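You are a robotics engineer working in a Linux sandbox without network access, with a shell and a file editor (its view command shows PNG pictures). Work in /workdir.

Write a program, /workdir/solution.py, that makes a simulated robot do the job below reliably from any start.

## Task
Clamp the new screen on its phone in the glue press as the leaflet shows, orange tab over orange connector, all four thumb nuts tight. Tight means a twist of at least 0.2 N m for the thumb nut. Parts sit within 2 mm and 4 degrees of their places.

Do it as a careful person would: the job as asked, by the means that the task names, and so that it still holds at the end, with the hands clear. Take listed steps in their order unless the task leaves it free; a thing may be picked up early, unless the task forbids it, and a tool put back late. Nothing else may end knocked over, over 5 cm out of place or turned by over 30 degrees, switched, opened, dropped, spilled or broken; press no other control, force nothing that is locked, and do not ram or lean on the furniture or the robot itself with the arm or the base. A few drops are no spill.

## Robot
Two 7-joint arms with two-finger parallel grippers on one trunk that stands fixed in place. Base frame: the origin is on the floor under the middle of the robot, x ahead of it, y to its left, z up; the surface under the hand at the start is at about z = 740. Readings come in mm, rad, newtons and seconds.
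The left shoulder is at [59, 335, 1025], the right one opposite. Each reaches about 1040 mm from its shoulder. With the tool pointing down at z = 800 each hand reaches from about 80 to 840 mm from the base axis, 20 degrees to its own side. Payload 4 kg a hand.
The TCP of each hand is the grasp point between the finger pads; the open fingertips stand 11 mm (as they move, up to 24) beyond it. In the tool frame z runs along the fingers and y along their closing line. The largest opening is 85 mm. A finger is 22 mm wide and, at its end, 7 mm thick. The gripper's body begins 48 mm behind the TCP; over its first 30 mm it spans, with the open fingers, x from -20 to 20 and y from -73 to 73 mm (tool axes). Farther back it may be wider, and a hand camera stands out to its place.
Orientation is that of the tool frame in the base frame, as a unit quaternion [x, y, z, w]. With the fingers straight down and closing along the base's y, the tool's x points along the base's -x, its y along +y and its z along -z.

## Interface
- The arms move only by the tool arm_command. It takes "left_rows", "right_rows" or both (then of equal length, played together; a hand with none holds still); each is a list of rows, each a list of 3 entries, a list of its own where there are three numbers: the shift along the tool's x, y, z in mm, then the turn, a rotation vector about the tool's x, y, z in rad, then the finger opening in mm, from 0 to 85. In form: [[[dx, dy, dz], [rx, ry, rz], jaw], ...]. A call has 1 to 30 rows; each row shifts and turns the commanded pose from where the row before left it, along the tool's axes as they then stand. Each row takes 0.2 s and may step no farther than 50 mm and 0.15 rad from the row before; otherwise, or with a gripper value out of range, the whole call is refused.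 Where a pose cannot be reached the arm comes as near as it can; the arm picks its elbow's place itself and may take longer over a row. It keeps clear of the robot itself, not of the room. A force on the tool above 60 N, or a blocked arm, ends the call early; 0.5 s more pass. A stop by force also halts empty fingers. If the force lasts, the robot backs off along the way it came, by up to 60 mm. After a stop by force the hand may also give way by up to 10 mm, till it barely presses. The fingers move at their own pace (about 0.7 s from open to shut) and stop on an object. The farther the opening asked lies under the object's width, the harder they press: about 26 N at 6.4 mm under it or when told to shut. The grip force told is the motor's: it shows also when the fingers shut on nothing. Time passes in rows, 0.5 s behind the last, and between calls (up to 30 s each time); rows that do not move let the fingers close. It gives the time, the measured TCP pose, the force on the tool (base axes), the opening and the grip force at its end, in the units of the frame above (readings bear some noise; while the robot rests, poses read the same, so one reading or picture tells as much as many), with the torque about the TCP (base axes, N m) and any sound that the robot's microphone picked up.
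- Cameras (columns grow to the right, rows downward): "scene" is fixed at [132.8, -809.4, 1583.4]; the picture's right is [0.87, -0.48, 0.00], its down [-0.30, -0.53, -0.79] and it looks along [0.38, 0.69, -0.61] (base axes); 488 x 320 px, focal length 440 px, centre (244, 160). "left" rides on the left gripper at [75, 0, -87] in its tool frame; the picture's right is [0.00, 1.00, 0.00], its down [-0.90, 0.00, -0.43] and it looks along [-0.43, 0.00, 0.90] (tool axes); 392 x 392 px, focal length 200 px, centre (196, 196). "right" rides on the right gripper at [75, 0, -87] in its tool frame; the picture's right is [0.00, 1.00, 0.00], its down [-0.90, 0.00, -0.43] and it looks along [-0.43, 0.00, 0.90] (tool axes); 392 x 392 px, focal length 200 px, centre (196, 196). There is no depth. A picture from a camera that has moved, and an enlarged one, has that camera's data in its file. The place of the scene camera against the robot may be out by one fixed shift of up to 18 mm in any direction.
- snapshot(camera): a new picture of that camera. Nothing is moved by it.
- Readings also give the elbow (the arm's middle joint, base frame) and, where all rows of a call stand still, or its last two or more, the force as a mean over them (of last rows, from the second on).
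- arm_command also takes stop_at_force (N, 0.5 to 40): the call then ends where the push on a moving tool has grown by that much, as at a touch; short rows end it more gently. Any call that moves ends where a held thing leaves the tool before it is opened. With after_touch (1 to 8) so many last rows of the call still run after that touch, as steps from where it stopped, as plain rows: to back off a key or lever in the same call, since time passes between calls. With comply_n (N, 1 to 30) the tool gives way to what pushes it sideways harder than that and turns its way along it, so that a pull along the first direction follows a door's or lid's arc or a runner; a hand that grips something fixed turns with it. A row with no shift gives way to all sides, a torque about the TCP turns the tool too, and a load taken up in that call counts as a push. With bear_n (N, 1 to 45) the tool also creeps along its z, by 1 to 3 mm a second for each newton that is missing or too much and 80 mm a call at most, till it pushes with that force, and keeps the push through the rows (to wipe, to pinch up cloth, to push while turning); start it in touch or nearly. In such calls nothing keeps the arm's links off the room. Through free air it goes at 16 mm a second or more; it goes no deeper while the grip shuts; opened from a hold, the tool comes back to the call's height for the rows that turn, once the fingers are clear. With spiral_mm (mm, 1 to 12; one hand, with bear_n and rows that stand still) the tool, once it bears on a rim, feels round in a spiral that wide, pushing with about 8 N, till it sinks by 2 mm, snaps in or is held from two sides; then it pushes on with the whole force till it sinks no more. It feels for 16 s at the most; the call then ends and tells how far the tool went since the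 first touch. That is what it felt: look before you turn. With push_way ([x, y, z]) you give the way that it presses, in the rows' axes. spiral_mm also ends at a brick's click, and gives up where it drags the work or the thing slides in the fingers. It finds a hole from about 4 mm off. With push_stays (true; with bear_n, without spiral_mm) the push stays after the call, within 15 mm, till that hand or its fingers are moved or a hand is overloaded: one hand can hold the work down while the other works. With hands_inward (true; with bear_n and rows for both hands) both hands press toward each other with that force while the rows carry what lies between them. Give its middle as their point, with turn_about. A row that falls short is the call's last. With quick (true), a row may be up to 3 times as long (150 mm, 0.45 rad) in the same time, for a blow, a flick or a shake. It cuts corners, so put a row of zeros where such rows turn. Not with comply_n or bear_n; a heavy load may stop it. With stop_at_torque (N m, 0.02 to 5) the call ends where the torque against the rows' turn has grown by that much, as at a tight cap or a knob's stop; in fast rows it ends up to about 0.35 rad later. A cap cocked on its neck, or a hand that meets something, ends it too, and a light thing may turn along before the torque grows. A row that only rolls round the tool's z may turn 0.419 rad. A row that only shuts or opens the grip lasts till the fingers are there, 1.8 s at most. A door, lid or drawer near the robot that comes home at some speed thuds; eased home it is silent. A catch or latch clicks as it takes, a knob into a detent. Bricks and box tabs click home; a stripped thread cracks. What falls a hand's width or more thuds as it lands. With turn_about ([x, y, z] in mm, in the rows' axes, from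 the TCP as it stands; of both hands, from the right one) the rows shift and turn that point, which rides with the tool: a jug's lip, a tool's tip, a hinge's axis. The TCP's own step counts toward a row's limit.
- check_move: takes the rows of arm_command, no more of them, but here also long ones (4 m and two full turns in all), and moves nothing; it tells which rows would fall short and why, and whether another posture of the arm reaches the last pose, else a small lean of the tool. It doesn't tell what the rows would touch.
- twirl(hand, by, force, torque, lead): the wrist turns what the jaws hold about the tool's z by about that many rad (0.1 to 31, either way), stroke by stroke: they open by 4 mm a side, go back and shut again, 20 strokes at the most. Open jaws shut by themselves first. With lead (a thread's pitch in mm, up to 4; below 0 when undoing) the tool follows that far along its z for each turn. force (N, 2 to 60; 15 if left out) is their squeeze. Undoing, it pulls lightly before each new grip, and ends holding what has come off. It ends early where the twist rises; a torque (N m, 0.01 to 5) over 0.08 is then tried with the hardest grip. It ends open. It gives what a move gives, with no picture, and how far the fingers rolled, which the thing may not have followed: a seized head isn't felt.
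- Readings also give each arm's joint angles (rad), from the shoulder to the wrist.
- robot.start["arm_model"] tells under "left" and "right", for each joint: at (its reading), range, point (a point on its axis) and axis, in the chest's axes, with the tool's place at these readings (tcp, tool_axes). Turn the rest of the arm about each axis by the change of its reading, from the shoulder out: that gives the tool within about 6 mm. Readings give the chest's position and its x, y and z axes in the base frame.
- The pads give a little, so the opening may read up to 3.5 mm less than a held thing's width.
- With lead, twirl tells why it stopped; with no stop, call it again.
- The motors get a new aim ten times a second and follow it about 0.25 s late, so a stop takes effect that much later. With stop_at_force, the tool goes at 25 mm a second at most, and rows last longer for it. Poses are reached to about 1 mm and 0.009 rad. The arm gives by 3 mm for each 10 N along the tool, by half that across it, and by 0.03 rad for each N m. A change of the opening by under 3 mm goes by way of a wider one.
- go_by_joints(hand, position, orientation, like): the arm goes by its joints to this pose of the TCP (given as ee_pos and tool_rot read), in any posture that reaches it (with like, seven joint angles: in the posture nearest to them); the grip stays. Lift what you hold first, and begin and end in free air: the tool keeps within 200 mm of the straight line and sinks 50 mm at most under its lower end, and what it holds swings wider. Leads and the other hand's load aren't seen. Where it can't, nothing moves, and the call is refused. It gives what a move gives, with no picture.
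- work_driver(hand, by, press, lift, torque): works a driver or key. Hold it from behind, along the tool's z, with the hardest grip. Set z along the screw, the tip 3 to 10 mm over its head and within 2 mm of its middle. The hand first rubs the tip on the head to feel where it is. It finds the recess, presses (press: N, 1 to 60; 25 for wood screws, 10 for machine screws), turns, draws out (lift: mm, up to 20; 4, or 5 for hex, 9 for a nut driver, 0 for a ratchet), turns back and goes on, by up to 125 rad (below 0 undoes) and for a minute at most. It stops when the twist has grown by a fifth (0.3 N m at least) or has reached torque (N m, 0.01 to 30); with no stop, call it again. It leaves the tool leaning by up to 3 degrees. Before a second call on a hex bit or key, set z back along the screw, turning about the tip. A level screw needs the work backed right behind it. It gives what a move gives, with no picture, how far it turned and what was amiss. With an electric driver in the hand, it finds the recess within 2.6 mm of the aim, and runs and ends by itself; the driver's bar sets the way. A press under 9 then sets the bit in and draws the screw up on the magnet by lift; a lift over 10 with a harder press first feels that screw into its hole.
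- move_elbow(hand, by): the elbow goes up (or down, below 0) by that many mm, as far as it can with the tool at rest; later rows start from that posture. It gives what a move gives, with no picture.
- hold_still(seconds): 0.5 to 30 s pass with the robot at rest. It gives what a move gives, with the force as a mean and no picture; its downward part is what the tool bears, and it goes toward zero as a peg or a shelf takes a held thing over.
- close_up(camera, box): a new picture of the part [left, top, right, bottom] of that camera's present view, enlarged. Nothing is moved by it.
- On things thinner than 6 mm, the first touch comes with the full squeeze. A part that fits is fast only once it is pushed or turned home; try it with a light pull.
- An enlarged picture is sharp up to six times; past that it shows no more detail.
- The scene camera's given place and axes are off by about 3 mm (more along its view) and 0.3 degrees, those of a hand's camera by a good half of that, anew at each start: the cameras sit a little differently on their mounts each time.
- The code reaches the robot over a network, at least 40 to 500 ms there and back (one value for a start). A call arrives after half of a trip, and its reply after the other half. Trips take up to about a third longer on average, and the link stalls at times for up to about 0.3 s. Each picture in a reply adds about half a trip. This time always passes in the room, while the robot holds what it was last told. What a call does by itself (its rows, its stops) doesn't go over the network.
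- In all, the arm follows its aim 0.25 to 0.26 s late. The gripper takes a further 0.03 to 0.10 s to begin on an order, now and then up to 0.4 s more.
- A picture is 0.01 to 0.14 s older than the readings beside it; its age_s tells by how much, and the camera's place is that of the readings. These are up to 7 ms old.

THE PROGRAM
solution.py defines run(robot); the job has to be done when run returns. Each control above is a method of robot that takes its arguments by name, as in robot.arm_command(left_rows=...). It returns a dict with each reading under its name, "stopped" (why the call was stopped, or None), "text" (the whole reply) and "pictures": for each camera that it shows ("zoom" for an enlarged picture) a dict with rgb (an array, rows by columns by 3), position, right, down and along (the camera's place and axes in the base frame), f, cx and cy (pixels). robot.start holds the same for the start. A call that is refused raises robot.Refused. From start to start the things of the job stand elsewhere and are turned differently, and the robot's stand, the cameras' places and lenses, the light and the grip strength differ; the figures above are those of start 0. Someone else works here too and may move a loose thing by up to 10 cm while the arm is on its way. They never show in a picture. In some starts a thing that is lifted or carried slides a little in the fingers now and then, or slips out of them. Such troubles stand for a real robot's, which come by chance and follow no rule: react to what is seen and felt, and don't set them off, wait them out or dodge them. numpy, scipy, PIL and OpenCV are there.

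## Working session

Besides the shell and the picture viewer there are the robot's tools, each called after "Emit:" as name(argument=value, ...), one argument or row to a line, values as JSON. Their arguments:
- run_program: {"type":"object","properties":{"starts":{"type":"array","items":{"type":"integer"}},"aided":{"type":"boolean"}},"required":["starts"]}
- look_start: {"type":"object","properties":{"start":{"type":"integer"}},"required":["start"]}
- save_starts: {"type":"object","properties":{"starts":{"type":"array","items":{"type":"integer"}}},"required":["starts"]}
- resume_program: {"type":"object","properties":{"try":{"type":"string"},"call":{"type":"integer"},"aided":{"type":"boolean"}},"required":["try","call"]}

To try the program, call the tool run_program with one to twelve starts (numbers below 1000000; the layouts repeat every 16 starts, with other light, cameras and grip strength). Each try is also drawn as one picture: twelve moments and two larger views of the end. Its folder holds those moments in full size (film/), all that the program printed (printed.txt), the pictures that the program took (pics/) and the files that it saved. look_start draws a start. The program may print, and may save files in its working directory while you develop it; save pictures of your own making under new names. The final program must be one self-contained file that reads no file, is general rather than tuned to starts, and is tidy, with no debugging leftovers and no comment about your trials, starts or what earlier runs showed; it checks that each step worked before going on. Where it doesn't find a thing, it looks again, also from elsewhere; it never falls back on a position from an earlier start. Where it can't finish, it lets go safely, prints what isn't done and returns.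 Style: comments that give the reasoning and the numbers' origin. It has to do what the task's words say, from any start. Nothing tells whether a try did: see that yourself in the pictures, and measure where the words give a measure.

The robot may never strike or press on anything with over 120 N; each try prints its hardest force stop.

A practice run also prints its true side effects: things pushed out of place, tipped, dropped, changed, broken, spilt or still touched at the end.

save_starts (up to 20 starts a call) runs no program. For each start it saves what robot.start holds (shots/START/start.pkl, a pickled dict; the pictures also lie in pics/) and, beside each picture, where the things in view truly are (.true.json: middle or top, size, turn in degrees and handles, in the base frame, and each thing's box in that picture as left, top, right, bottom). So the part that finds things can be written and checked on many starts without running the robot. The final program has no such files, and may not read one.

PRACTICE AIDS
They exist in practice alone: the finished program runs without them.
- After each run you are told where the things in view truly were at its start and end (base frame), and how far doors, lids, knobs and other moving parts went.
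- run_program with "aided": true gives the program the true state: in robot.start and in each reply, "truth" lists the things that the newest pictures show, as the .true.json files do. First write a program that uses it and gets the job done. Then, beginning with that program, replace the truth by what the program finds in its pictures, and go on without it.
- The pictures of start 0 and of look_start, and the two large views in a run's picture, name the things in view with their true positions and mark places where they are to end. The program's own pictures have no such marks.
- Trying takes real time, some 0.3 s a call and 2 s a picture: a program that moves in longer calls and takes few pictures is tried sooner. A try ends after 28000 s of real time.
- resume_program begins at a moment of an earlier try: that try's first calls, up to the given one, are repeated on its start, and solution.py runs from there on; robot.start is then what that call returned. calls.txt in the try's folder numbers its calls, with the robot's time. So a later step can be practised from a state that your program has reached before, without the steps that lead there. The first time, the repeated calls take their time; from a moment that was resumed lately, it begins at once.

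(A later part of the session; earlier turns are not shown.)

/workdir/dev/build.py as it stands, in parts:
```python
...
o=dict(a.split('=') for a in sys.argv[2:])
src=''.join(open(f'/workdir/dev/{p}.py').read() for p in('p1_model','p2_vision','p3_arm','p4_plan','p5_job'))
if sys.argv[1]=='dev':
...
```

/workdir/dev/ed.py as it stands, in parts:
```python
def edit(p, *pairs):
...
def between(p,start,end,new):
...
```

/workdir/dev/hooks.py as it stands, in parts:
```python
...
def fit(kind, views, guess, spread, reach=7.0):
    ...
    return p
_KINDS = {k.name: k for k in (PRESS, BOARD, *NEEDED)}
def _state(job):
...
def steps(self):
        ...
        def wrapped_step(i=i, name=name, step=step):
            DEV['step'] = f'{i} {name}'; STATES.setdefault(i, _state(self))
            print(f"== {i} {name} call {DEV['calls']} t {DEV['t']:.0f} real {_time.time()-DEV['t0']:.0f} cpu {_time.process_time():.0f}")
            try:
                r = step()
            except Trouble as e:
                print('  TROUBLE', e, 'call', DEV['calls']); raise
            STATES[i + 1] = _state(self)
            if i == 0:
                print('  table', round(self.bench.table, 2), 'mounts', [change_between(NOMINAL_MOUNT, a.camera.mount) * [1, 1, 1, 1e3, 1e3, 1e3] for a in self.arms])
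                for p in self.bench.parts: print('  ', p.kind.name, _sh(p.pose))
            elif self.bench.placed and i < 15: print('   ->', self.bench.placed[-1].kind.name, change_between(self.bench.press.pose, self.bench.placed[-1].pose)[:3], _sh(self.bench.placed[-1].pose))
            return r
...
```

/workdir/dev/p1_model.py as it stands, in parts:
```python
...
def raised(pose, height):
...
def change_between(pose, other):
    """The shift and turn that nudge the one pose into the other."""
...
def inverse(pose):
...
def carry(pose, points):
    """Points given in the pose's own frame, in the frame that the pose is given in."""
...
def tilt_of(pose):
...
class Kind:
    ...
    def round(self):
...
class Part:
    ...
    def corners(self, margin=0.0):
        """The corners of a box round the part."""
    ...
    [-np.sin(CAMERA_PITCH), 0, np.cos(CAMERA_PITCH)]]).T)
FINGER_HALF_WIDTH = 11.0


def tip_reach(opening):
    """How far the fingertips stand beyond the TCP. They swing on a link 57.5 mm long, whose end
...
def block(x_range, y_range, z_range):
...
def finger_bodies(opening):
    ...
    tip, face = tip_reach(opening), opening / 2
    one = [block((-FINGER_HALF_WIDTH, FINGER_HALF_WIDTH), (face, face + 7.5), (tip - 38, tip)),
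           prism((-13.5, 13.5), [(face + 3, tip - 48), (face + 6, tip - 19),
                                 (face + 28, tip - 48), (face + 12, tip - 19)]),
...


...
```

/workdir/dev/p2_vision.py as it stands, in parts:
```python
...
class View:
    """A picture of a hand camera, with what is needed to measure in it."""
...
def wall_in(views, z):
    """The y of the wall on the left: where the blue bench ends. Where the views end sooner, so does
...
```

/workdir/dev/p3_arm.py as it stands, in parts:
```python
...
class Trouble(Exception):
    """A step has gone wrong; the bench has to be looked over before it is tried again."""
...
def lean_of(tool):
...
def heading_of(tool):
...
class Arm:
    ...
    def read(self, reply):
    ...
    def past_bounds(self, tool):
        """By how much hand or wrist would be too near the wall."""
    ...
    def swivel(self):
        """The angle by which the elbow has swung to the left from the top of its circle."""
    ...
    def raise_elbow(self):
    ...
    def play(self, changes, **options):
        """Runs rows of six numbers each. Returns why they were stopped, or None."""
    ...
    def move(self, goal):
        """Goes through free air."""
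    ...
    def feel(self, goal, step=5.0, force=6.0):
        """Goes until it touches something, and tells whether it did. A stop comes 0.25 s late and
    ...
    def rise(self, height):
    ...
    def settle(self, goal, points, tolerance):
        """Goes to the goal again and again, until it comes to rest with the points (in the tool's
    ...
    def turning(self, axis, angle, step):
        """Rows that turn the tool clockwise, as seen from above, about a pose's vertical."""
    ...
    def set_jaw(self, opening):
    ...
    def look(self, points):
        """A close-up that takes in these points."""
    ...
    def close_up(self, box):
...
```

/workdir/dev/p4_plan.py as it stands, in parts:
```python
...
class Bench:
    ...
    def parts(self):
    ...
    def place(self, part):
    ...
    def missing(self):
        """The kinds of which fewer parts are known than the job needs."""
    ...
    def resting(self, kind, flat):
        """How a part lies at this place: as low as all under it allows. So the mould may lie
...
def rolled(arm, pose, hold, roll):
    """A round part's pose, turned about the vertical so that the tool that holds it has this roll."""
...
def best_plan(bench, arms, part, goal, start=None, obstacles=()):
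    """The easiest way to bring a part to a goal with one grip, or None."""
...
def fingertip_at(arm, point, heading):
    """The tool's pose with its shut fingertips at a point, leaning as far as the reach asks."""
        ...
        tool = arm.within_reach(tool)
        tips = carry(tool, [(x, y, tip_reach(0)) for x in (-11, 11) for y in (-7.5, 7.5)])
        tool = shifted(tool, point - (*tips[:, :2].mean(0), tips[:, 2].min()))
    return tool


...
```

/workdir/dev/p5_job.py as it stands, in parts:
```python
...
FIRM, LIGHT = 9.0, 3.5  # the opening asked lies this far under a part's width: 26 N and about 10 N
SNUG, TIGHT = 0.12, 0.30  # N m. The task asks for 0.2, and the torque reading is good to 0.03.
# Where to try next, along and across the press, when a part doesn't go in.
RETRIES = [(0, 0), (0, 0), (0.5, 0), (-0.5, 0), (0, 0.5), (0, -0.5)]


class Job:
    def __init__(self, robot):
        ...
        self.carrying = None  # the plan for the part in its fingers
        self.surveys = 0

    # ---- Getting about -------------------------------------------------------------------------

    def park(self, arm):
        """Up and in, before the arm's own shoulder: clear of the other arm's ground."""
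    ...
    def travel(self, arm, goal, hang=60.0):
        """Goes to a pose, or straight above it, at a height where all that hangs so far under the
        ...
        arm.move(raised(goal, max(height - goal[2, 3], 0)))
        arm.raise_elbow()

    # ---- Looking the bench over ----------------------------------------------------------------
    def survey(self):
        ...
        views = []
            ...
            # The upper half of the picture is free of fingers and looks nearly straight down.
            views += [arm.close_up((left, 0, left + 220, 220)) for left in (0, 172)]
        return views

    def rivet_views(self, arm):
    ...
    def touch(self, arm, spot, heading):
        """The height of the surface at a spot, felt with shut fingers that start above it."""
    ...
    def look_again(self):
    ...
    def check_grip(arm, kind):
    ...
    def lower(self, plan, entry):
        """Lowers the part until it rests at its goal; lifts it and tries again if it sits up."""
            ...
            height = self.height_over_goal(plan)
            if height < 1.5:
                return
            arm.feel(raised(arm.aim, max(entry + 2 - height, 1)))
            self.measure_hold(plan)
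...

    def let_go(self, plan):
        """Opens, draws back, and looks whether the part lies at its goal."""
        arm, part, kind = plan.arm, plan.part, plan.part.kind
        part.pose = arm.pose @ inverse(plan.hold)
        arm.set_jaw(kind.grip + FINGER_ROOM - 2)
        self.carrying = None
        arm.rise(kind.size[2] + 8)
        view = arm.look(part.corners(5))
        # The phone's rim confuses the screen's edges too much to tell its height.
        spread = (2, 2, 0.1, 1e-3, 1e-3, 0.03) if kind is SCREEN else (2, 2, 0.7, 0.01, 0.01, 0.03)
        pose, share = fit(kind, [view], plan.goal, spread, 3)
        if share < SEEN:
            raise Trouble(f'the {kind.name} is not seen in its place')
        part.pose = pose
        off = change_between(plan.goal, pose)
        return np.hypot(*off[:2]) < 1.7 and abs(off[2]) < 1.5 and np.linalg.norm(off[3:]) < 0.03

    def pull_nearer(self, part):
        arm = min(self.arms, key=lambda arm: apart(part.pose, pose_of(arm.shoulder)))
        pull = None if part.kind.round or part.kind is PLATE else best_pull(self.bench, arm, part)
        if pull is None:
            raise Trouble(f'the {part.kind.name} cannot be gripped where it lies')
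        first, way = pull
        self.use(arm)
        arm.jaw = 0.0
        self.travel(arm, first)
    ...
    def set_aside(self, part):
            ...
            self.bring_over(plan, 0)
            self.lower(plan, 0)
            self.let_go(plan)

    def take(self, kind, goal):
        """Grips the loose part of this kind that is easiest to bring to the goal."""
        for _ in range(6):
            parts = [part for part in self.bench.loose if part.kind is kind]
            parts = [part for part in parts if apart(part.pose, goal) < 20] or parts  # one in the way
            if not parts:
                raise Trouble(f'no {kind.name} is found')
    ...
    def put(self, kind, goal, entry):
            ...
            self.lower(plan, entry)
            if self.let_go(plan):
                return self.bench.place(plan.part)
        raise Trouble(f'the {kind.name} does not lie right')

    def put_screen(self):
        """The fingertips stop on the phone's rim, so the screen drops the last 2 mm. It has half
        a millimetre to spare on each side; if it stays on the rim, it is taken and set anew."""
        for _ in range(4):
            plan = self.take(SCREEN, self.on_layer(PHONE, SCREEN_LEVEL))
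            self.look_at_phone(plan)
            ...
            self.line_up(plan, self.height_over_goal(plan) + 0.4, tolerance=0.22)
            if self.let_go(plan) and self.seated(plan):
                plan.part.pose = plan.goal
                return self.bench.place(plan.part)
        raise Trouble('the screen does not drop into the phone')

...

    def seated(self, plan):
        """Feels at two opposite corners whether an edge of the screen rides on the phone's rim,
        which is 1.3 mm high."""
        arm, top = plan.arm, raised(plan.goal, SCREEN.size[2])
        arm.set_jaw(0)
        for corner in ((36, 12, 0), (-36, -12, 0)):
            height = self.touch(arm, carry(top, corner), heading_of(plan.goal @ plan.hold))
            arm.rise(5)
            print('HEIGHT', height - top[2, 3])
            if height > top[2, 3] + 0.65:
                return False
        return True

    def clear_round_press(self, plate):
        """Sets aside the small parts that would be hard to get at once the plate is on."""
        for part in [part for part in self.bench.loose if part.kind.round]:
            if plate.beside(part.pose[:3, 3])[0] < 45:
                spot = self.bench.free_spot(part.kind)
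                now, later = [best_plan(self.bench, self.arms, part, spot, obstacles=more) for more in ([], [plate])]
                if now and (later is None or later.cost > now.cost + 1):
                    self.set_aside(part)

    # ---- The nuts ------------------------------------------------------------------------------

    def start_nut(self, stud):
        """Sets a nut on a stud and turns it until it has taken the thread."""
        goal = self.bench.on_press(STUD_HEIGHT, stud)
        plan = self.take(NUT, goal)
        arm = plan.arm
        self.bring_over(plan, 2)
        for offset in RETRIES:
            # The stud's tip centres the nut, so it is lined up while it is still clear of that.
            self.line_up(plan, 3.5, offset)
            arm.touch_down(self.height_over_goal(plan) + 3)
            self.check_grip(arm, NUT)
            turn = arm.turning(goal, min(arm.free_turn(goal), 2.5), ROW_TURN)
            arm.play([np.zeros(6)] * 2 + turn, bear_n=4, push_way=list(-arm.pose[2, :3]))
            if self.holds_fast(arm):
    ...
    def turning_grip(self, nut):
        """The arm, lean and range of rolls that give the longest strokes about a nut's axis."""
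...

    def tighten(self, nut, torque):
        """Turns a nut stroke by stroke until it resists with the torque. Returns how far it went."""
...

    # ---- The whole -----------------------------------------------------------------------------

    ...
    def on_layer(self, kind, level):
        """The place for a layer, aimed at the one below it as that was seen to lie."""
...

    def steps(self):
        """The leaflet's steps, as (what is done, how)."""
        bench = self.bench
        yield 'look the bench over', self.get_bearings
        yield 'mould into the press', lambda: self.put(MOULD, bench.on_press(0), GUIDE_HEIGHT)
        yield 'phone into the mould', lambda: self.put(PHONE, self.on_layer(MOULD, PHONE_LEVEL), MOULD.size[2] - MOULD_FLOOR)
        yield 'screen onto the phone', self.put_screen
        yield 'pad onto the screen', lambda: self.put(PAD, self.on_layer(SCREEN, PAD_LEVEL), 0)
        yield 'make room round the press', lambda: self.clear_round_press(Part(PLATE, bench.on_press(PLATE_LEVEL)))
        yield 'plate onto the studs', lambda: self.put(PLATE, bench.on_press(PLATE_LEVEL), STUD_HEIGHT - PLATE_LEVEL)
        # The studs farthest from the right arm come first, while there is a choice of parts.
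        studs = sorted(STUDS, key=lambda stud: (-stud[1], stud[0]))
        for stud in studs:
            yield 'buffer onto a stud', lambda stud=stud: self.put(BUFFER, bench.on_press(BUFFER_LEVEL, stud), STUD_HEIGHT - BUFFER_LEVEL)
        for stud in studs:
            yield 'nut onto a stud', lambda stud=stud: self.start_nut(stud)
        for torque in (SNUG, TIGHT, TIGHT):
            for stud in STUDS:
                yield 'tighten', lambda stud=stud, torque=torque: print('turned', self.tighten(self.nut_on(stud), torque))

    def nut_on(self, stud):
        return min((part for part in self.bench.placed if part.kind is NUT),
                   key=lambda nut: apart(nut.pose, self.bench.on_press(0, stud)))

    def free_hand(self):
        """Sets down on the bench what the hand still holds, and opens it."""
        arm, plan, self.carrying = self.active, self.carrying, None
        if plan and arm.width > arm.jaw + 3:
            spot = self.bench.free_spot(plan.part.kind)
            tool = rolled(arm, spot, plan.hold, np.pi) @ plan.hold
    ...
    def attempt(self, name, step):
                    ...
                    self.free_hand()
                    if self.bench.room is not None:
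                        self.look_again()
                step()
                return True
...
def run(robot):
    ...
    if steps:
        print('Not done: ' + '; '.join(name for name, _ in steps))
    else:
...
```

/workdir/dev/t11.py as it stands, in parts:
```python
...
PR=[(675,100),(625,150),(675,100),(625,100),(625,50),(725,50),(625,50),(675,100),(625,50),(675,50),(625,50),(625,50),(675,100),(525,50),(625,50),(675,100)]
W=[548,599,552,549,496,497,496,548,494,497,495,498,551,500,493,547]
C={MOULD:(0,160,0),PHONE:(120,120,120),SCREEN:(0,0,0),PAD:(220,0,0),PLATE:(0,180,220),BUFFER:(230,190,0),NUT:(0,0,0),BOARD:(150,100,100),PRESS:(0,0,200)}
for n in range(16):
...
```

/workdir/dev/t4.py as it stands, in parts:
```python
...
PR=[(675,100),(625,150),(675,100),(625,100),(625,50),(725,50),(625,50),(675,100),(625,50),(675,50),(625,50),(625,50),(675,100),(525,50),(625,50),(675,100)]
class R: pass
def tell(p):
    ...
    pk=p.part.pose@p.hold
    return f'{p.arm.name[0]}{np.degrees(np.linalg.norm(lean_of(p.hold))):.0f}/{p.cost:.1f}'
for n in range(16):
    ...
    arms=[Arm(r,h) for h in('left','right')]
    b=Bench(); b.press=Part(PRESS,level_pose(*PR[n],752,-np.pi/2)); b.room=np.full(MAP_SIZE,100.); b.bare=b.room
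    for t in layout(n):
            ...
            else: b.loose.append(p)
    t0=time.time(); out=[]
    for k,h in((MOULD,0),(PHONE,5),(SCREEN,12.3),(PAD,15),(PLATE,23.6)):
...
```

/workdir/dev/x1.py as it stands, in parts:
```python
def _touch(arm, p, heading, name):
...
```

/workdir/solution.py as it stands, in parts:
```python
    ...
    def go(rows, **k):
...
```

```bash
cd /workdir; cat > /tmp/e2.py <<'EOF'
import sys; sys.path.insert(0,'dev'); from ed import *
edit('p5_job',
'''SNUG, TIGHT = 0.12, 0.30  # N m. The task asks for 0.2, and the torque reading is good to 0.03.
# Where to try next, along and across the press, when a part doesn't go in.
RETRIES = [(0, 0), (0, 0), (0.5, 0), (-0.5, 0), (0, 0.5), (0, -0.5)]
''','''# Torques in N m. The task asks for 0.2; a mean of three readings is good to about 0.03. The fingers
# slip over a nut's corners at 0.35 to 0.55, depending on their strength.
SNUG, ENOUGH, TIGHT = 0.12, 0.25, 0.29
# Where to try next, along and across the press, when a part doesn't go in.
RETRIES = [(0, 0), (0, 0), (0.4, 0.4), (-0.4, -0.4), (0.4, -0.4), (-0.4, 0.4)]
''',
'''        self.surveys = 0

''','''        self.surveys = 0
        self.left.wall = wall_in([View(self.left.lens, self.left.camera, self.left.width)],
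                                 self.bench.table)

''',
'''        arm.raise_elbow()
''','''        if abs(arm.swivel()) > 0.7:  # an elbow that hangs far out would soon be low over the bench
            arm.raise_elbow()
''',
'''            views += [arm.close_up((left, 0, left + 220, 220)) for left in (0, 172)]
''','''            views += [arm.close_up((left, 0, left + 220, 220)) for left in (0, 172)]
        self.left.wall = max(self.left.wall, wall_in(views, self.bench.table))
''',
'''            if height < 1.5:
                return
''','''            # A buffer that catches halfway down its stud slides home as soon as it is let go.
            if height < (entry - 5 if kind is BUFFER else 1.5):
                return
''')
between('p5_job','    def let_go(self','    def pull_nearer','''    def let_go(self, plan):
        arm, kind = plan.arm, plan.part.kind
        plan.part.pose = arm.pose @ inverse(plan.hold)
        arm.set_jaw(kind.grip + FINGER_ROOM - 2)
        self.carrying = None
        arm.rise(kind.size[2] + 8)

    def misplacement(self, plan):
        """Looks at a part that has been let go; returns the shift and turn from its goal."""
        part, kind = plan.part, plan.part.kind
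        view = plan.arm.look(Part(kind, plan.goal).corners(6))
        # The phone's rim confuses the screen's edges too much to tell its height.
        spread = (2, 2, 0.1, 1e-3, 1e-3, 0.03) if kind is SCREEN else (2, 2, 0.7, 0.01, 0.01, 0.03)
        pose, share = fit(kind, [view], plan.goal, spread, 3)
        if share < SEEN:
            raise Trouble(f'the {kind.name} is not seen in its place')
        part.pose = pose
        return change_between(plan.goal, pose)

    def lies_right(self, plan):
        """Stricter than the task's 2 mm and 4 degrees, as pictures err by some tenths of a mm."""
        off = self.misplacement(plan)
        return np.hypot(*off[:2]) < 1.7 and abs(off[2]) < 1.5 and np.linalg.norm(off[3:]) < 0.03

''')
edit('p5_job',
'''            self.lower(plan, 0)
            self.let_go(plan)
''','''            self.lower(plan, 0)
            self.let_go(plan)
            self.misplacement(plan)
''',
'''            if self.let_go(plan):
                return self.bench.place(plan.part)
''','''            self.let_go(plan)
            if self.lies_right(plan):
                return self.bench.place(plan.part)
''',
'''        a millimetre to spare on each side; if it stays on the rim, it is taken and set anew."""
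        for _ in range(4):
''','''        a millimetre to spare on each side; if it stays on the rim, it is coaxed in, or set anew."""
        for _ in range(3):
''',
'''            if self.let_go(plan) and self.seated(plan):
                plan.part.pose = plan.goal
                return self.bench.place(plan.part)
''','''            self.let_go(plan)
            for depth in (0.2, 0.6, 1.0, None):
                if self.lies_right(plan) and self.seated(plan):
                    plan.part.pose = plan.goal
                    return self.bench.place(plan.part)
                if depth is None or not self.coax_screen(plan, depth):
                    break
''')
between('p5_job','    def seated(self','    def clear_round_press','''    def seated(self, plan):
        """Feels at two opposite corners whether an edge of the screen rides on the phone's rim,
        which is 1.3 mm high."""
        arm, top = plan.arm, raised(plan.goal, SCREEN.size[2])
        arm.set_jaw(0)
        for corner in ((36, 12, 0), (-36, -12, 0)):
            height = self.touch(arm, carry(top, corner), heading_of(plan.goal @ plan.hold))
            arm.rise(5)
            if height > top[2, 3] + 0.7:
                return False
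        return True

    def coax_screen(self, plan, depth):
        """Pushes the screen's sides in turn to so far inside their places. The shut fingertips
        are held just higher than a seated screen, so they meet only an edge that rides on the rim.
        Tells whether the screen lies near enough for that."""
        arm, heading = plan.arm, heading_of(plan.goal @ plan.hold)
        astray = abs(plan.part.corners() - Part(SCREEN, plan.goal).corners())[:, :2].max()
        if astray > 5:
            return False
        arm.set_jaw(0)
        # The long sides are pushed near their middles, as the studs stand beside their ends.
        pushes = [((x, 0), (0, y)) for y in (1, -1) for x in (18, -18)]
        for start, outward in pushes + [((0, 0), (x, 0)) for x in (1, -1)]:
            touching = np.add(np.divide(SCREEN.size[:2], 2), (FINGER_HALF_WIDTH, FINGER_THICKNESS))
            spots = [(*(start + outward * (touching + gap)), SCREEN.size[2] + 0.1)
                     for gap in (astray + 2.5, -depth)]
            outside, inside = [fingertip_at(arm, spot, heading) for spot in carry(plan.goal, spots)]
            if not arm.feel(raised(outside, 7)) and not arm.feel(outside, step=2, force=3):
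                arm.settle(outside, [(0, 0, 0)], 0.3)
                arm.feel(inside, step=1.5, force=3)
            arm.rise(7)
        arm.jaw = SCREEN.grip + FINGER_ROOM
        arm.move(raised(plan.goal @ plan.hold, 14))
        return True

''')
edit('p1_model','FINGER_HALF_WIDTH = 11.0\n','FINGER_HALF_WIDTH, FINGER_THICKNESS = 11.0, 7.3\n',
'''    one = [block((-FINGER_HALF_WIDTH, FINGER_HALF_WIDTH), (face, face + 7.5), (tip - 38, tip)),
''','''    one = [block((-FINGER_HALF_WIDTH, FINGER_HALF_WIDTH), (face, face + FINGER_THICKNESS),
                 (tip - 38, tip)),
''')
edit('p4_plan','''        tips = carry(tool, [(x, y, tip_reach(0)) for x in (-11, 11) for y in (-7.5, 7.5)])
''','''        tips = carry(tool, [(a * FINGER_HALF_WIDTH, b * FINGER_THICKNESS, tip_reach(0))
                            for a, b in QUADRANTS])
''')
between('p5_job','    def tighten(self','    # ---- The whole','''    def work_nut(self, nut, stroke, longest, total):
        """Turns a nut in strokes of at most the longest angle, until stroke(arm, sweep) says that
        it is done or the total angle is used up. Tells which."""
        arm, hold, first, sweep = self.turning_grip(nut)
        if sweep > longest:
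            first, sweep = first - (sweep - longest) / 2, longest
        self.use(arm)
        arm.jaw = NUT.grip + FINGER_ROOM
        self.travel(arm, rolled(arm, nut.pose, hold, first) @ hold)
        if arm.feel(rolled(arm, nut.pose, hold, first) @ hold):
            raise Trouble('the fingers do not get round a thumb nut')
        lowest = self.bench.on_press(NUT_LEVEL)[2, 3]
        for _ in range(int(total / sweep) + 1):
            if first - arm.roll > 0.1:
                arm.play(arm.turning(nut.pose, arm.roll - first, ROW_ROLL))
            arm.settle(rolled(arm, nut.pose, hold, first) @ hold, [(0, 0, 0)], 0.5)
            done = stroke(arm, sweep)
            sunk = PITCH * (first - arm.roll) / (2 * np.pi)
            nut.pose = raised(nut.pose, max(-sunk, lowest - nut.pose[2, 3]))
            arm.set_jaw(NUT.grip + FINGER_ROOM)
            if done:
                return True
        return False

    def run_down(self, nut):
        """Spins a nut down until it is snug, and looks whether it has got to its buffer."""
        def stroke(arm, sweep):
            arm.set_jaw(NUT.grip - 6)
            self.check_grip(arm, NUT)
            return arm.play(arm.turning(nut.pose, sweep, ROW_ROLL), stop_at_torque=SNUG)

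        seat = raised(nut.pose, self.bench.on_press(NUT_LEVEL)[2, 3] - nut.pose[2, 3])
        for _ in range(4):
            # The thread above a buffer is some 7 turns long.
            if not self.work_nut(nut, stroke, 2 * np.pi, total=9 * 2 * np.pi):
                raise Trouble('a thumb nut turns without getting snug')
            self.active.rise(NUT.size[2] + 6)
            view = self.active.look(nut.corners(8))
            pose, share = fit(NUT, [view], nut.pose, (0.3, 0.3, 4, 1e-3, 1e-3, 0), 3)
            if share > SEEN and pose[2, 3] < seat[2, 3] + 2.5:
                nut.pose = seat
                return
        raise Trouble('a thumb nut does not get down to its buffer')

    def tighten(self, nut):
        """Turns a snug nut on in small steps, reading the torque at rest after each. It grows by
        about 0.04 N m a step."""
        def stroke(arm, sweep):
            arm.set_jaw(0)  # the hardest grip
            self.check_grip(arm, NUT)
            readings = []
            for row in arm.turning(nut.pose, sweep, 0.07):
                arm.play([row])
                readings.append(arm.torque[2])
                if len(readings) >= 3:
                    twists.append(np.mean(readings[-3:]))
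                    if twists[-1] >= TIGHT and min(readings[-2:]) > ENOUGH:
                        return True
            return False

        twists = [0.0]
        # Weak fingers may slip short of TIGHT; then ENOUGH has to have been read again and again.
        if not self.work_nut(nut, stroke, 1.5, total=4) and sorted(twists)[-6] < ENOUGH:
            self.run_down(nut)
            raise Trouble('a thumb nut is not tight')

''')
between('p5_job','    def steps(self','    def nut_on','''    def steps(self):
        """The leaflet's steps, as (what is done, how)."""
        bench, on_press = self.bench, self.bench.on_press
        yield 'look the bench over', self.get_bearings
        yield 'put the mould into the press', lambda: self.put(MOULD, on_press(0), GUIDE_HEIGHT)
        yield 'put the phone into the mould', lambda: self.put(
            PHONE, self.on_layer(MOULD, PHONE_LEVEL), MOULD.size[2] - MOULD_FLOOR)
        yield 'lay the screen on the phone', self.put_screen
        yield 'lay the pad on the screen', lambda: self.put(
            PAD, self.on_layer(SCREEN, PAD_LEVEL), 0)
        yield 'make room round the press', lambda: self.clear_round_press(
            Part(PLATE, on_press(PLATE_LEVEL)))
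        yield 'put the plate on the studs', lambda: self.put(
            PLATE, on_press(PLATE_LEVEL), STUD_HEIGHT - PLATE_LEVEL)
        # The studs farthest from the right arm come first, while there is a choice of parts.
        studs = sorted(STUDS, key=lambda stud: (-stud[1], stud[0]))
        for stud in studs:
            yield 'put the buffers on the studs', lambda stud=stud: self.put(
                BUFFER, on_press(BUFFER_LEVEL, stud), STUD_HEIGHT - BUFFER_LEVEL)
        for stud in studs:
            yield 'set the nuts on the studs', lambda stud=stud: self.start_nut(stud)
        # Crosswise and in rounds, so that the plate presses evenly. The last round makes sure
        # that no nut has been eased by the tightening of the others.
        for name, action in (('run the nuts down', self.run_down), ('tighten the nuts', self.tighten),
                             ('check the nuts', self.tighten)):
            for stud in STUDS:
                yield name, lambda action=action, stud=stud: action(self.nut_on(stud))

''')
edit('p5_job','''        bench, on_press = self.bench, self.bench.on_press
''','''        on_press = self.bench.on_press
''',
'''        print('Not done: ' + '; '.join(name for name, _ in steps))''','''        print('Not done: ' + '; '.join(dict.fromkeys(name for name, _ in steps)))''',
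'''                    if self.bench.room is not None:
                        self.look_again()
''','''                    if self.bench.room is not None and (self.bench.loose or self.bench.missing()):
                        self.look_again()
''',
'''                now, later = [best_plan(self.bench, self.arms, part, spot, obstacles=more) for more in ([], [plate])]
''','''                now, later = [best_plan(self.bench, self.arms, part, spot, obstacles=more)
                              for more in ([], [plate])]
''')
EOF
python3 /tmp/e2.py; python3 dev/build.py final; awk 'length>100' solution.py; python3 -m pyflakes solution.py 2>&1 | head
```

```text
1764 lines
        """The circle on which the elbow can swing: its middle, and its spokes upward and leftward."""
            if middle[1] + np.cos(swivel) * up[1] + np.sin(min(swivel, np.pi / 2)) * left[1] > limit:
            options[f'{self.name}_rows'] = [[c[:3].tolist(), c[3:].tolist(), self.jaw] for c in part]
        to rest on what is known, which is more exact, unless a free pose fits better by the margin."""
        gaps = np.min([part.beside(spots)[0] for part in self.parts] + [look_up(self.bare, spots)], 0)
    short = arm.stretch(raised(tool, 15)) - (REACH - 3)  # each mm of it tips the tool by 0.2 degrees
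    """A round part's pose, turned about the vertical so that the tool that holds it has this roll."""
            cost += np.inf if arm.stretch(rolled(arm, goal, hold, np.pi - swing) @ hold) > REACH else 0
            total = cost + awkwardness(arm, end @ hold) + 0.1 * abs(np.diff(rolls)).sum() + seen_badly
    for side_middle in np.array([(length, 0, 0), (-length, 0, 0), (0, width, 0), (0, -width, 0)]) / 2:
                    bench.crowding(carry(shifted(first, -way * out), hand_points(0, 0)), others) > 9):
                choices.append((plan.cost + way / 100 if plan else 100 - gain / 10, first, -way * out))
        """Finds how both cameras sit on their hands, and the press's exact place, from its rivets."""
        """Looks how the part sits in the fingers. Its height is given where it rests on something."""
            parts = [part for part in parts if apart(part.pose, goal) < 20] or parts  # one in the way
        for name, action in (('run the nuts down', self.run_down), ('tighten the nuts', self.tighten),
python3.13: No module named pyflakes
```

```bash
cd /workdir; cat > /tmp/e3.py <<'EOF'
s=open('dev/t4.py').read()
s=s.replace("    b=Bench();","    v=View(r.start['pictures']['left'],arms[0].camera,85); arms[0].wall=wall_in([v],740); print('wall',arms[0].wall,W[n],end=' ')\n    b=Bench();")
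s=s.replace("class R: pass","W=[548,599,552,549,496,497,496,548,494,497,495,498,551,500,493,547]\nclass R: pass")
s=s.replace("    t0=time.time(); out=[]","    for p in b.loose: p.pose=b.resting(p.kind,p.pose)\n    m=[p for p in b.loose if p.kind is MOULD][0]; print('tilt %.1f'%np.degrees(tilt_of(m.pose)),'z %.1f'%carry(m.pose,(0,0,4.75))[2],end=' ')\n    t0=time.time(); out=[]")
s=s.replace("return f'{p.arm.name[0]}{np.degrees(np.linalg.norm(lean_of(p.hold))):.0f}/{p.cost:.1f}'","return f'{p.arm.name[0]}{np.degrees(np.linalg.norm(lean_of(p.hold))):.0f}/{p.cost:.1f}'+(f'[w{p.arm.past_bounds(pk):.0f}]' if p.arm.past_bounds(pk)>-30 else '')")
open('dev/t4.py','w').write(s)
EOF
python3 /tmp/e3.py; python3 dev/t4.py
```

```text
wall 548.0 548 tilt 2.8 z 747.7 0 mould:NONE phone:l0/-0.7 creen:l0/-0.7 e pad:l0/0.0 plate:r5/1.3 fer:l0/-0.1 fer:l0/0.2 fer:l0/0.0 fer:r0/-0.1 nut:l0/-0.3 nut:l0/0.3 nut:l0/0.2 nut:r0/-0.2 10.7
wall 599.0 599 tilt 0.0 z 750.5 1 mould:l0/-0.9 phone:l0/-0.9 creen:l0/-0.9 e pad:l0/-0.0 plate:l0/-0.2 fer:l0/-0.5 fer:l0/0.4 fer:l0/0.3 fer:r0/0.2 nut:l0/-0.4 nut:l0/0.3 nut:l0/0.2 nut:r0/0.0 14.8
wall 552.0 552 tilt 0.0 z 744.8 2 mould:l0/-0.2 phone:l0/-0.7 creen:l0/-0.7 e pad:l0/-0.2 plate:r5/1.3 fer:l0/0.1 fer:l0/0.5 fer:r5/0.8 fer:l10/1.3 nut:l0/0.1 nut:l0/0.5 nut:l0/0.3 nut:l5/0.6 10.2
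wall 549.0 549 tilt 6.0 z 749.6 3 mould:l0/0.1[w-16] phone:l0/-0.4 creen:l0/-0.4 e pad:l0/-0.3 plate:r0/-0.1 fer:l0/0.1 fer:l0/0.3 fer:l0/0.1 fer:r0/-0.0 nut:l0/-0.2 nut:l0/0.4 nut:r0/0.1 nut:r0/0.3 11.7
wall 496.0 496 tilt 4.4 z 749.8 4 mould:l0/-0.7 phone:l0/-0.4 creen:l0/-0.4 e pad:r0/0.2 plate:r0/-0.2 fer:l0/0.0 fer:r0/-0.1 fer:r0/0.1 fer:l0/1.5 nut:l0/-0.0 nut:r0/-0.3 nut:r0/-0.2 nut:r0/0.2 12.7
wall 497.0 497 tilt 0.0 z 750.5 5 mould:l0/-0.5 phone:l0/-0.5 creen:l0/-0.5 e pad:l0/0.1 plate:r10/1.2 fer:l5/0.9 fer:r15/1.7 fer:l0/0.5 fer:l15/4.0 nut:l10/1.6 nut:r20/2.1 nut:r10/1.1 nut:r0/-0.2 10.0
wall 496.0 496 tilt 0.0 z 750.5 6 mould:l0/-0.4 phone:l0/-0.5 creen:l0/-0.6 e pad:l0/-0.1 plate:r0/-0.1 fer:l0/0.1 fer:r0/-0.3 fer:r0/0.2 fer:r5/0.7 nut:l0/0.2 nut:r0/-0.3 nut:l5/0.7 nut:r10/1.4 11.1
wall 548.0 548 tilt 4.0 z 749.3 7 mould:l0/-0.6[w-25] phone:l0/-0.7 creen:l0/-0.8 e pad:l0/0.1 plate:r10/1.6 fer:l0/-0.4 fer:l0/0.2 fer:r5/0.7 fer:r0/0.1 nut:l0/0.0 nut:l0/0.6 nut:r5/1.0 nut:l5/4.3 14.2
wall 494.0 494 tilt 3.3 z 748.3 8 mould:l0/0.2 phone:l0/-0.5 creen:l0/-0.5 e pad:r0/0.1 plate:r0/-0.2 fer:l0/0.0 fer:r0/-0.3 fer:r0/0.4 fer:l5/3.3 nut:l0/0.1 nut:r0/-0.3 nut:r0/0.0 nut:r0/0.6 30.0
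wall 497.0 497 tilt 0.0 z 750.5 9 mould:l0/-0.4 phone:l0/-0.4 creen:l0/-0.5 e pad:l0/0.2 plate:r0/0.5 fer:l0/0.3 fer:r5/0.5 fer:r0/0.2 fer:r0/0.1 nut:l5/1.0 nut:r10/0.9 nut:r0/-0.0 nut:r10/1.6 13.1
wall 495.0 495 tilt 0.0 z 750.5 10 mould:l0/-0.3 phone:l0/-0.5 creen:l0/-0.5 e pad:r10/3.0 plate:r0/-0.2 fer:l0/0.3 fer:r0/-0.2 fer:r0/0.0 fer:r0/0.0 nut:l0/0.3 nut:r0/-0.3 nut:r0/-0.1 nut:r0/0.1 14.7
wall 499.0 498 tilt 0.0 z 750.5 11 mould:l0/-0.5 phone:l0/-0.5 creen:l0/-0.5 e pad:r0/0.2 plate:r0/-0.2 fer:l0/-0.1 fer:r0/-0.3 fer:r0/0.0 fer:l5/1.4 nut:l0/-0.1 nut:r0/-0.4 nut:r0/-0.1 nut:r0/-0.1 13.2
wall 551.0 551 tilt 0.0 z 750.5 12 mould:l0/-0.8 phone:l0/-0.6 creen:l0/-0.6 e pad:r10/1.5 plate:r10/1.3 fer:l0/-0.1 fer:l0/0.3 fer:l0/0.1 fer:r0/0.2 nut:l0/-0.0 nut:l0/0.5 nut:l5/1.0 nut:l10/1.4 13.8
wall 500.0 500 tilt 4.2 z 749.3 13 mould:l0/0.1[w-9] phone:l0/-0.6 creen:l0/-0.6 e pad:l0/0.2 plate:r0/-0.1 fer:r0/-0.1 fer:r0/-0.2 fer:l0/-0.0 fer:r0/0.1 nut:r0/-0.1 nut:r0/-0.3 nut:r0/-0.0 nut:r0/-0.2 14.8
wall 493.0 493 tilt 4.1 z 749.2 14 mould:l5/0.5[w-16] phone:l0/-0.5 creen:l0/-0.5 e pad:l5/0.6 plate:r0/-0.2 fer:l0/-0.0 fer:r0/-0.4 fer:r0/0.1 fer:r0/0.0 nut:l0/-0.2 nut:r0/-0.4 nut:l0/0.1 nut:r0/0.0 18.4
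wall 547.0 547 tilt 0.0 z 750.5 15 mould:l0/-0.7 phone:l0/-0.7 creen:l0/-0.7 e pad:l0/-0.1 plate:r5/1.3 fer:l0/-0.4 fer:l0/0.3 fer:l0/0.3 fer:l15/1.9 nut:l0/-0.3 nut:l0/0.4 nut:r5/1.1 nut:r0/-0.2 11.6
```

```bash
cd /workdir; python3 - <<'EOF'
import sys; sys.path.insert(0,'dev'); from ed import *
edit('hooks','''_KINDS = {''','''_touch = Job.touch
def touch(self, arm, spot, heading):
    h = _touch(self, arm, spot, heading); print('   touched', round(h - spot[2], 2)); return h
Job.touch = touch
_KINDS = {''',
'''[1, 1, 1, 1e3, 1e3, 1e3] for a in self.arms])''','''[1, 1, 1, 1e3, 1e3, 1e3] for a in self.arms], 'wall', self.left.wall)''')
EOF
python3 dev/build.py dev v=1
```

```text
1873 lines
```

Emit:
run_program(
  starts=[16,18,20,21,22,23,24,25,26,29,30,31],
)

```text
start 16: the program ran to its end; ended at 542 s after 302 calls; force stops 0; side effects: none; picture: runs/016_start16/film.png
truly, at the start (base frame, mm): phone mould middle [782.0, 179.0, 748.0], turned -89.0 degrees; open phone middle [640.0, 316.0, 757.0], turned -90.0 degrees; replacement screen middle [550.0, 316.0, 754.0], turned -90.0 degrees; pressure pad middle [549.0, 129.0, 744.0], turned 171.0 degrees; press plate middle [683.0, -119.0, 756.0], turned -100.0 degrees; rubber buffer middle [592.0, -8.0, 745.0], turned -31.0 degrees; rubber buffer middle [546.0, 4.0, 745.0], turned 49.0 degrees; rubber buffer middle [646.0, -223.0, 745.0], turned 11.0 degrees; rubber buffer middle [541.0, 57.0, 745.0], turned 112.0 degrees; thumb nut middle [477.0, 202.0, 747.0], turned 96.0 degrees; thumb nut middle [641.0, 201.0, 747.0], turned -168.0 degrees; thumb nut middle [487.0, -241.0, 747.0], turned 176.0 degrees; thumb nut middle [671.0, -4.0, 747.0], turned -110.0 degrees;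 screen parts board middle [640.0, 316.0, 746.0], turned -90.0 degrees
truly, at the end (base frame, mm): phone mould middle [675.0, 100.0, 757.0], turned -90.0 degrees; open phone middle [675.0, 100.0, 762.0], turned -90.0 degrees; replacement screen middle [675.0, 100.0, 766.0], turned -90.0 degrees; pressure pad middle [549.0, 129.0, 744.0], turned 171.0 degrees; press plate middle [683.0, -119.0, 756.0], turned -100.0 degrees; rubber buffer middle [592.0, -8.0, 745.0], turned -31.0 degrees; rubber buffer middle [546.0, 4.0, 745.0], turned 49.0 degrees; rubber buffer middle [646.0, -223.0, 745.0], turned 11.0 degrees; rubber buffer middle [541.0, 57.0, 745.0], turned 112.0 degrees; thumb nut middle [477.0, 202.0, 747.0], turned 96.0 degrees; thumb nut middle [641.0, 201.0, 747.0], turned -168.0 degrees; thumb nut middle [671.0, -4.0, 747.0], turned -110.0 degrees; screen parts board middle [640.0, 316.0, 746.0], turned -90.0 degrees; loan phone middle [728.0, -425.0, 814.0], turned -90.0 degrees
 21.94] rolls 1.93 1.93
    #289 t516.7 arm_co r n8 {} p[ 349.9 -480.4  997.6] w60.5 g0.0 F[ 0.4  0.2 -0.2] T[-0.01  0.01  0.  ] el[  93. -355. 1445.] q7 1.323  
    #290 t523.4 arm_co l n26 {} p[675.6  98.1 861.5] w59.2 g0.1 F[ 0.5 -0.8 -0.4] T[ 0.03 -0.04  0.02] el[ 399.  222. 1251.] q7 1.166  
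   fit screen v[291] [674.29  98.39 765.87] yaw -89.93 tilt [0. 0.] share 0.61 moved [ 1.11  0.67 -0.  ]
   plan screen [674.29  98.39] left cost 1.56 lean 0 hold [-0.    0.   21.94] rolls 1.93 1.93
    #292 t527.8 arm_co l n14 {'stop_at_force': 6.0} p[674.1  98.4 794.3] w59.2 g0.0 F[0.2 0.2 0.1] T[ 0.01  0.   -0.02] el[ 413.  218. 1227.] q7 1.159  
   fit screen v[291, 293] [674.94  98.68 765.87] yaw -90.37 tilt [-0.  0.] share 0.75 moved [-0.28  0.66  0.  ]
   fit screen v[293] [674.94  99.   765.95] yaw -90.32 tilt [-0.01  0.31] share 0.90 moved [-0.32 -0.    0.08]
    #294 t530.1 arm_co l n3 {'stop_at_force': 4} p[675.2  99.4 787.7] w59.2 g0.1 F[ 0.3  0.4 -0.1] T[ 0.01 -0.01 -0.01] el[ 413.  222. 1224.] q7 1.168  
    #295 t531.0 arm_co l n1 {'stop_at_force': 3} p[674.7  98.2 787.6] w59.2 g0.0 F[1.2 0.4 0. ] T[0.03 0.   0.04] el[ 414.  218. 1223.] q7 1.173  
    #296 t532.6 arm_co l n1 {'stop_at_force': 3} p[674.8  98.2 787.8] w59.2 g0.0 F[-0.3  0.6 -2. ] T[-0.01  0.03 -0.03] el[ 414.  218. 1223.] q7 1.173  
    #297 t533.8 arm_co l n1 {} p[674.8  98.2 787.8] w51.2 g0.1 F[-0.5  0.8 -0.3] T[ 0.   -0.01 -0.01] el[ 416.  222. 1225.] q7 1.164  
    #298 t534.7 arm_co l n1 {} p[675.  98. 789.] w45.2 g0.6 F[-0.1  0.3  2.5] T[ 0.02  0.04 -0.01] el[ 412.  218. 1224.] q7 1.164  
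    #299 t535.9 arm_co l n1 {} p[674.7  97.7 789.7] w39.8 g0.9 F[-1.2 -0.3  3.6] T[0.04 0.02 0.02] el[ 412.  218. 1224.] q7 1.164  
  TROUBLE the screen is not in the fingers call 299
lay the screen on the phone: the screen is not in the fingers
    #300 t537.4 arm_co l n1 {} p[674.5  97.7 789.6] w48.4 g0.0 F[ 0.1  0.4 -0.3] T[-0.03  0.04  0.  ] el[ 412.  218. 1224.] q7 1.164  
    #301 t538.5 arm_co l n2 {} p[674.4  96.3 858.4] w48.4 g0.1 F[ 0.5 -0.1 -0.2] T[0.   0.   0.01] el[ 399.  224. 1253.] q7 1.166  
    #302 t541.4 arm_co l n10 {} p[ 390.6  370.8 1002.7] w48.4 g0.1 F[ 0.6 -0.5 -0.8] T[0.03 0.01 0.02] el[ 103.  342. 1445.] q7 1.218  
Not done: lay the screen on the phone; lay the pad on the screen; make room round the press; put the plate on the studs; put the buffers on the studs; set the nuts on the studs; run the nuts down; tighten the nuts; check the nuts
END call 302 t 541 real 767

start 18: the program ran to its end; ended at 1159 s after 626 calls; force stops 0; side effects: none; picture: runs/016_start18/film.png
truly, at the start (base frame, mm): phone mould middle [538.0, 186.0, 745.0], turned 161.0 degrees; open phone middle [653.0, 343.0, 757.0], turned -99.0 degrees; replacement screen middle [564.0, 357.0, 754.0], turned -99.0 degrees; pressure pad middle [497.0, 66.0, 744.0], turned 77.0 degrees; press plate middle [737.0, -134.0, 756.0], turned -61.0 degrees; rubber buffer middle [787.0, 72.0, 745.0], turned 71.0 degrees; rubber buffer middle [503.0, -152.0, 745.0], turned 96.0 degrees; rubber buffer middle [587.0, -72.0, 745.0], turned 147.0 degrees; rubber buffer middle [599.0, -205.0, 745.0], turned 146.0 degrees; thumb nut middle [770.0, 117.0, 747.0], turned 91.0 degrees; thumb nut middle [607.0, 0.0, 747.0], turned 136.0 degrees; thumb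 nut middle [503.0, -103.0, 747.0], turned 35.0 degrees; thumb nut middle [608.0, -131.0, 747.0], turned -92.0 degrees; loan phone middle [728.0, -425.0, 814.0], turned -90.0 degrees; loan phone middle [776.0, -425.0, 814.0], turned -90.0 degrees; loan phone middle [824.0, -425.0, 814.0], turned -90.0 degrees
truly, at the end (base frame, mm): phone mould middle [675.0, 100.0, 757.0], turned 90.0 degrees; open phone middle [675.0, 100.0, 762.0], turned -90.0 degrees; replacement screen middle [675.0, 100.0, 766.0], turned -90.0 degrees; pressure pad middle [674.0, 100.0, 772.0], turned 91.0 degrees; press plate middle [676.0, 100.0, 793.0], turned -90.0 degrees; rubber buffer middle [628.0, 56.0, 790.0], turned 44.0 degrees; rubber buffer middle [721.0, 56.0, 790.0], turned 121.0 degrees; rubber buffer middle [722.0, 143.0, 790.0], turned 178.0 degrees; rubber buffer middle [628.0, 144.0, 790.0], turned 101.0 degrees; thumb nut middle [628.0, 56.0, 802.0], turned 176.0 degrees; thumb nut middle [722.0, 144.0, 802.0], turned 162.0 degrees; thumb nut middle [722.0, 56.0, 802.0], turned 129.0 degrees; thumb nut middle [628.0, 144.0, 802.0], turned 6.0 degrees; screen parts board middle [653.0, 343.0, 746.0], turned -99.0 degrees; loan phone middle [728.0, -425.0, 814.0], turned -90.0 degrees
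  #610 t1141.0 arm_co l n1 {'stop_at_force': 3} p[722.4 143.9 817.9] w36.2 g0.1 F[-0.5 -1.1  0.2] T[-0.01 -0.02  0.02] el[ 432.  246. 1200.] q7 -0.792  
    #611 t1141.9 arm_co l n1 {'stop_at_force': 3} p[722.4 143.8 817.7] w36.2 g0.0 F[-0.5 -0.3 -0.6] T[0. 0. 0.] el[ 434.  241. 1201.] q7 -0.798  
    #612 t1142.8 arm_co l n1 {'stop_at_force': 3} p[720.4 144.  817. ] w36.2 g0.0 F[-0.1  0.9 -0.2] T[-0.03  0.01  0.04] el[ 433.  244. 1200.] q7 -0.792  
    #613 t1143.7 arm_co l n1 {'stop_at_force': 3} p[721.7 143.3 818.2] w36.2 g0.0 F[ 0.2 -0.5  0.2] T[-0.01 -0.03 -0.01] el[ 434.  244. 1197.] q7 -0.794  
    #614 t1144.6 arm_co l n1 {'stop_at_force': 3} p[721.4 144.  817.3] w36.2 g0.0 F[ 0.2 -0.8 -0.5] T[0.   0.01 0.03] el[ 433.  242. 1202.] q7 -0.798  
    #615 t1145.9 arm_co l n1 {} p[721.7 143.8 817.5] w25.6 g26.8 F[ 1.7 -1.4 -0.8] T[ 0.01 -0.1  -0.05] el[ 433.  242. 1202.] q7 -0.798  
    #616 t1146.8 arm_co l n1 {} p[721.5 143.8 817.5] w25.6 g27.2 F[-0.2 -0.1  0.9] T[-0.01 -0.04  0.07] el[ 432.  246. 1201.] q7 -0.733  
    #617 t1147.7 arm_co l n1 {} p[721.6 143.8 817.5] w24.9 g27.3 F[-0.2 -0.4  0.1] T[-0.04 -0.03  0.07] el[ 430.  244. 1200.] q7 -0.67  
    #618 t1148.6 arm_co l n1 {} p[721.5 143.8 817.5] w24.8 g27.2 F[0.3 0.2 0.5] T[0.04 0.06 0.02] el[ 431.  247. 1202.] q7 -0.604  
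    #619 t1149.5 arm_co l n1 {} p[721.3 143.8 817.5] w24.5 g27.3 F[ 0.3 -0.5 -0.5] T[ 0.02 -0.12 -0.03] el[ 433.  248. 1202.] q7 -0.536  
    #620 t1150.4 arm_co l n1 {} p[721.5 143.9 817.5] w24.0 g26.4 F[ 0.8 -1.   0.2] T[ 0.01 -0.07  0.27] el[ 434.  249. 1204.] q7 -0.485  
    #621 t1151.3 arm_co l n1 {} p[721.5 143.9 817.5] w24.7 g27.0 F[ 1.5 -0.1  0.1] T[-0.09 -0.04  0.48] el[ 434.  250. 1205.] q7 -0.424  
    #622 t1152.2 arm_co l n1 {} p[721.5 143.9 817.5] w24.7 g26.9 F[-0.9 -0.5  1.8] T[ 0.17 -0.04  0.4 ] el[ 433.  251. 1205.] q7 -0.36  
    #623 t1153.3 arm_co l n1 {} p[721.5 143.9 817.4] w35.7 g0.1 F[-1.1  0.3  0.2] T[-0.02  0.02  0.01] el[ 433.  251. 1205.] q7 -0.347  
    #624 t1154.4 arm_co l n1 {} p[721.5 143.9 817.4] w44.4 g0.1 F[ 0.  -0.6 -0.1] T[-0.02 -0.03  0.  ] el[ 433.  251. 1205.] q7 -0.347  
    #625 t1155.5 arm_co l n2 {} p[722.  143.3 869.8] w44.4 g0.1 F[-0.2  0.2  0.5] T[0.   0.02 0.01] el[ 427.  249. 1219.] q7 -0.337  
    #626 t1159.0 arm_co l n10 {} p[ 393.   373.  1001.8] w43.7 g0.1 F[0.2 0.8 0.1] T[-0.02 -0.01  0.  ] el[ 110.  348. 1442.] q7 -0.29  
The screen is clamped on its phone, with all four thumb nuts tight.
END call 626 t 1159 real 1609

start 20: the program ran to its end; ended at 720 s after 487 calls; force stops 0; side effects: none; picture: runs/016_start20/film.png
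truly, at the start (base frame, mm): phone mould middle [678.0, 367.0, 750.0], turned -105.0 degrees; open phone middle [595.0, 254.0, 757.0], turned -75.0 degrees; replacement screen middle [508.0, 230.0, 754.0], turned -75.0 degrees; pressure pad middle [448.0, -70.0, 744.0], turned 92.0 degrees; press plate middle [617.0, -174.0, 756.0], turned -89.0 degrees; rubber buffer middle [449.0, -216.0, 745.0], turned -180.0 degrees; rubber buffer middle [723.0, -179.0, 745.0], turned 147.0 degrees; rubber buffer middle [477.0, 30.0, 745.0], turned 31.0 degrees; rubber buffer middle [704.0, 38.0, 745.0], turned -74.0 degrees; thumb nut middle [728.0, 83.0, 747.0], turned -121.0 degrees; thumb nut middle [469.0, -281.0, 747.0], turned -111.0 degrees; thumb nut middle [512.0, -26.0, 747.0], turned -167.0 degrees; thumb nut middle [522.0, -288.0, 747.0], turned -157.0 degrees; screen parts board middle [595.0, 254.0, 746.0], turned -75.0 degrees; loan phone middle [678.0, -475.0, 814.0], turned -90.0 degrees; loan phone middle [726.0, -475.0, 814.0], turned -90.0 degrees
truly, at the end (base frame, mm): phone mould middle [625.0, 50.0, 757.0], turned -90.0 degrees; open phone middle [625.0, 50.0, 762.0], turned -91.0 degrees; replacement screen middle [625.0, 50.0, 766.0], turned -90.0 degrees; pressure pad middle [625.0, 49.0, 772.0], turned 89.0 degrees; press plate middle [625.0, 50.0, 793.0], turned -90.0 degrees; rubber buffer middle [578.0, 7.0, 797.0], turned 140.0 degrees; rubber buffer middle [672.0, 7.0, 790.0], turned 178.0 degrees; rubber buffer middle [578.0, 94.0, 790.0], turned 23.0 degrees; rubber buffer middle [671.0, 94.0, 790.0], turned -56.0 degrees; thumb nut middle [728.0, 83.0, 747.0], turned -121.0 degrees; thumb nut middle [469.0, -281.0, 747.0], turned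 -111.0 degrees; thumb nut middle [512.0, -26.0, 747.0], turned -167.0 degrees; thumb nut middle [522.0, -288.0, 747.0], turned -157.0 degrees; screen parts board middle [595.0, 254.0, 746.0], turned -75.0 degrees
plan rubber buffer [686.43  86.75] None
   plan rubber buffer [686.43  86.75] None
  TROUBLE the rubber buffer cannot be gripped where it lies call 474
put the buffers on the studs: the rubber buffer cannot be gripped where it lies
    #475 t690.7 arm_co l n1 {} p[ 521.1  374.5 1038.3] w67.8 g0.1 F[-0.1 -0.5  0. ] T[ 0.   -0.01  0.  ] el[ 218.  305. 1411.] q7 -1.318  
    #476 t691.7 arm_co l n2 {} p[ 590.9  336.4 1040.6] w59.9 g0.0 F[ 0.   0.2 -0.3] T[-0.03  0.03  0.02] el[ 280.  287. 1380.] q7 -1.398  
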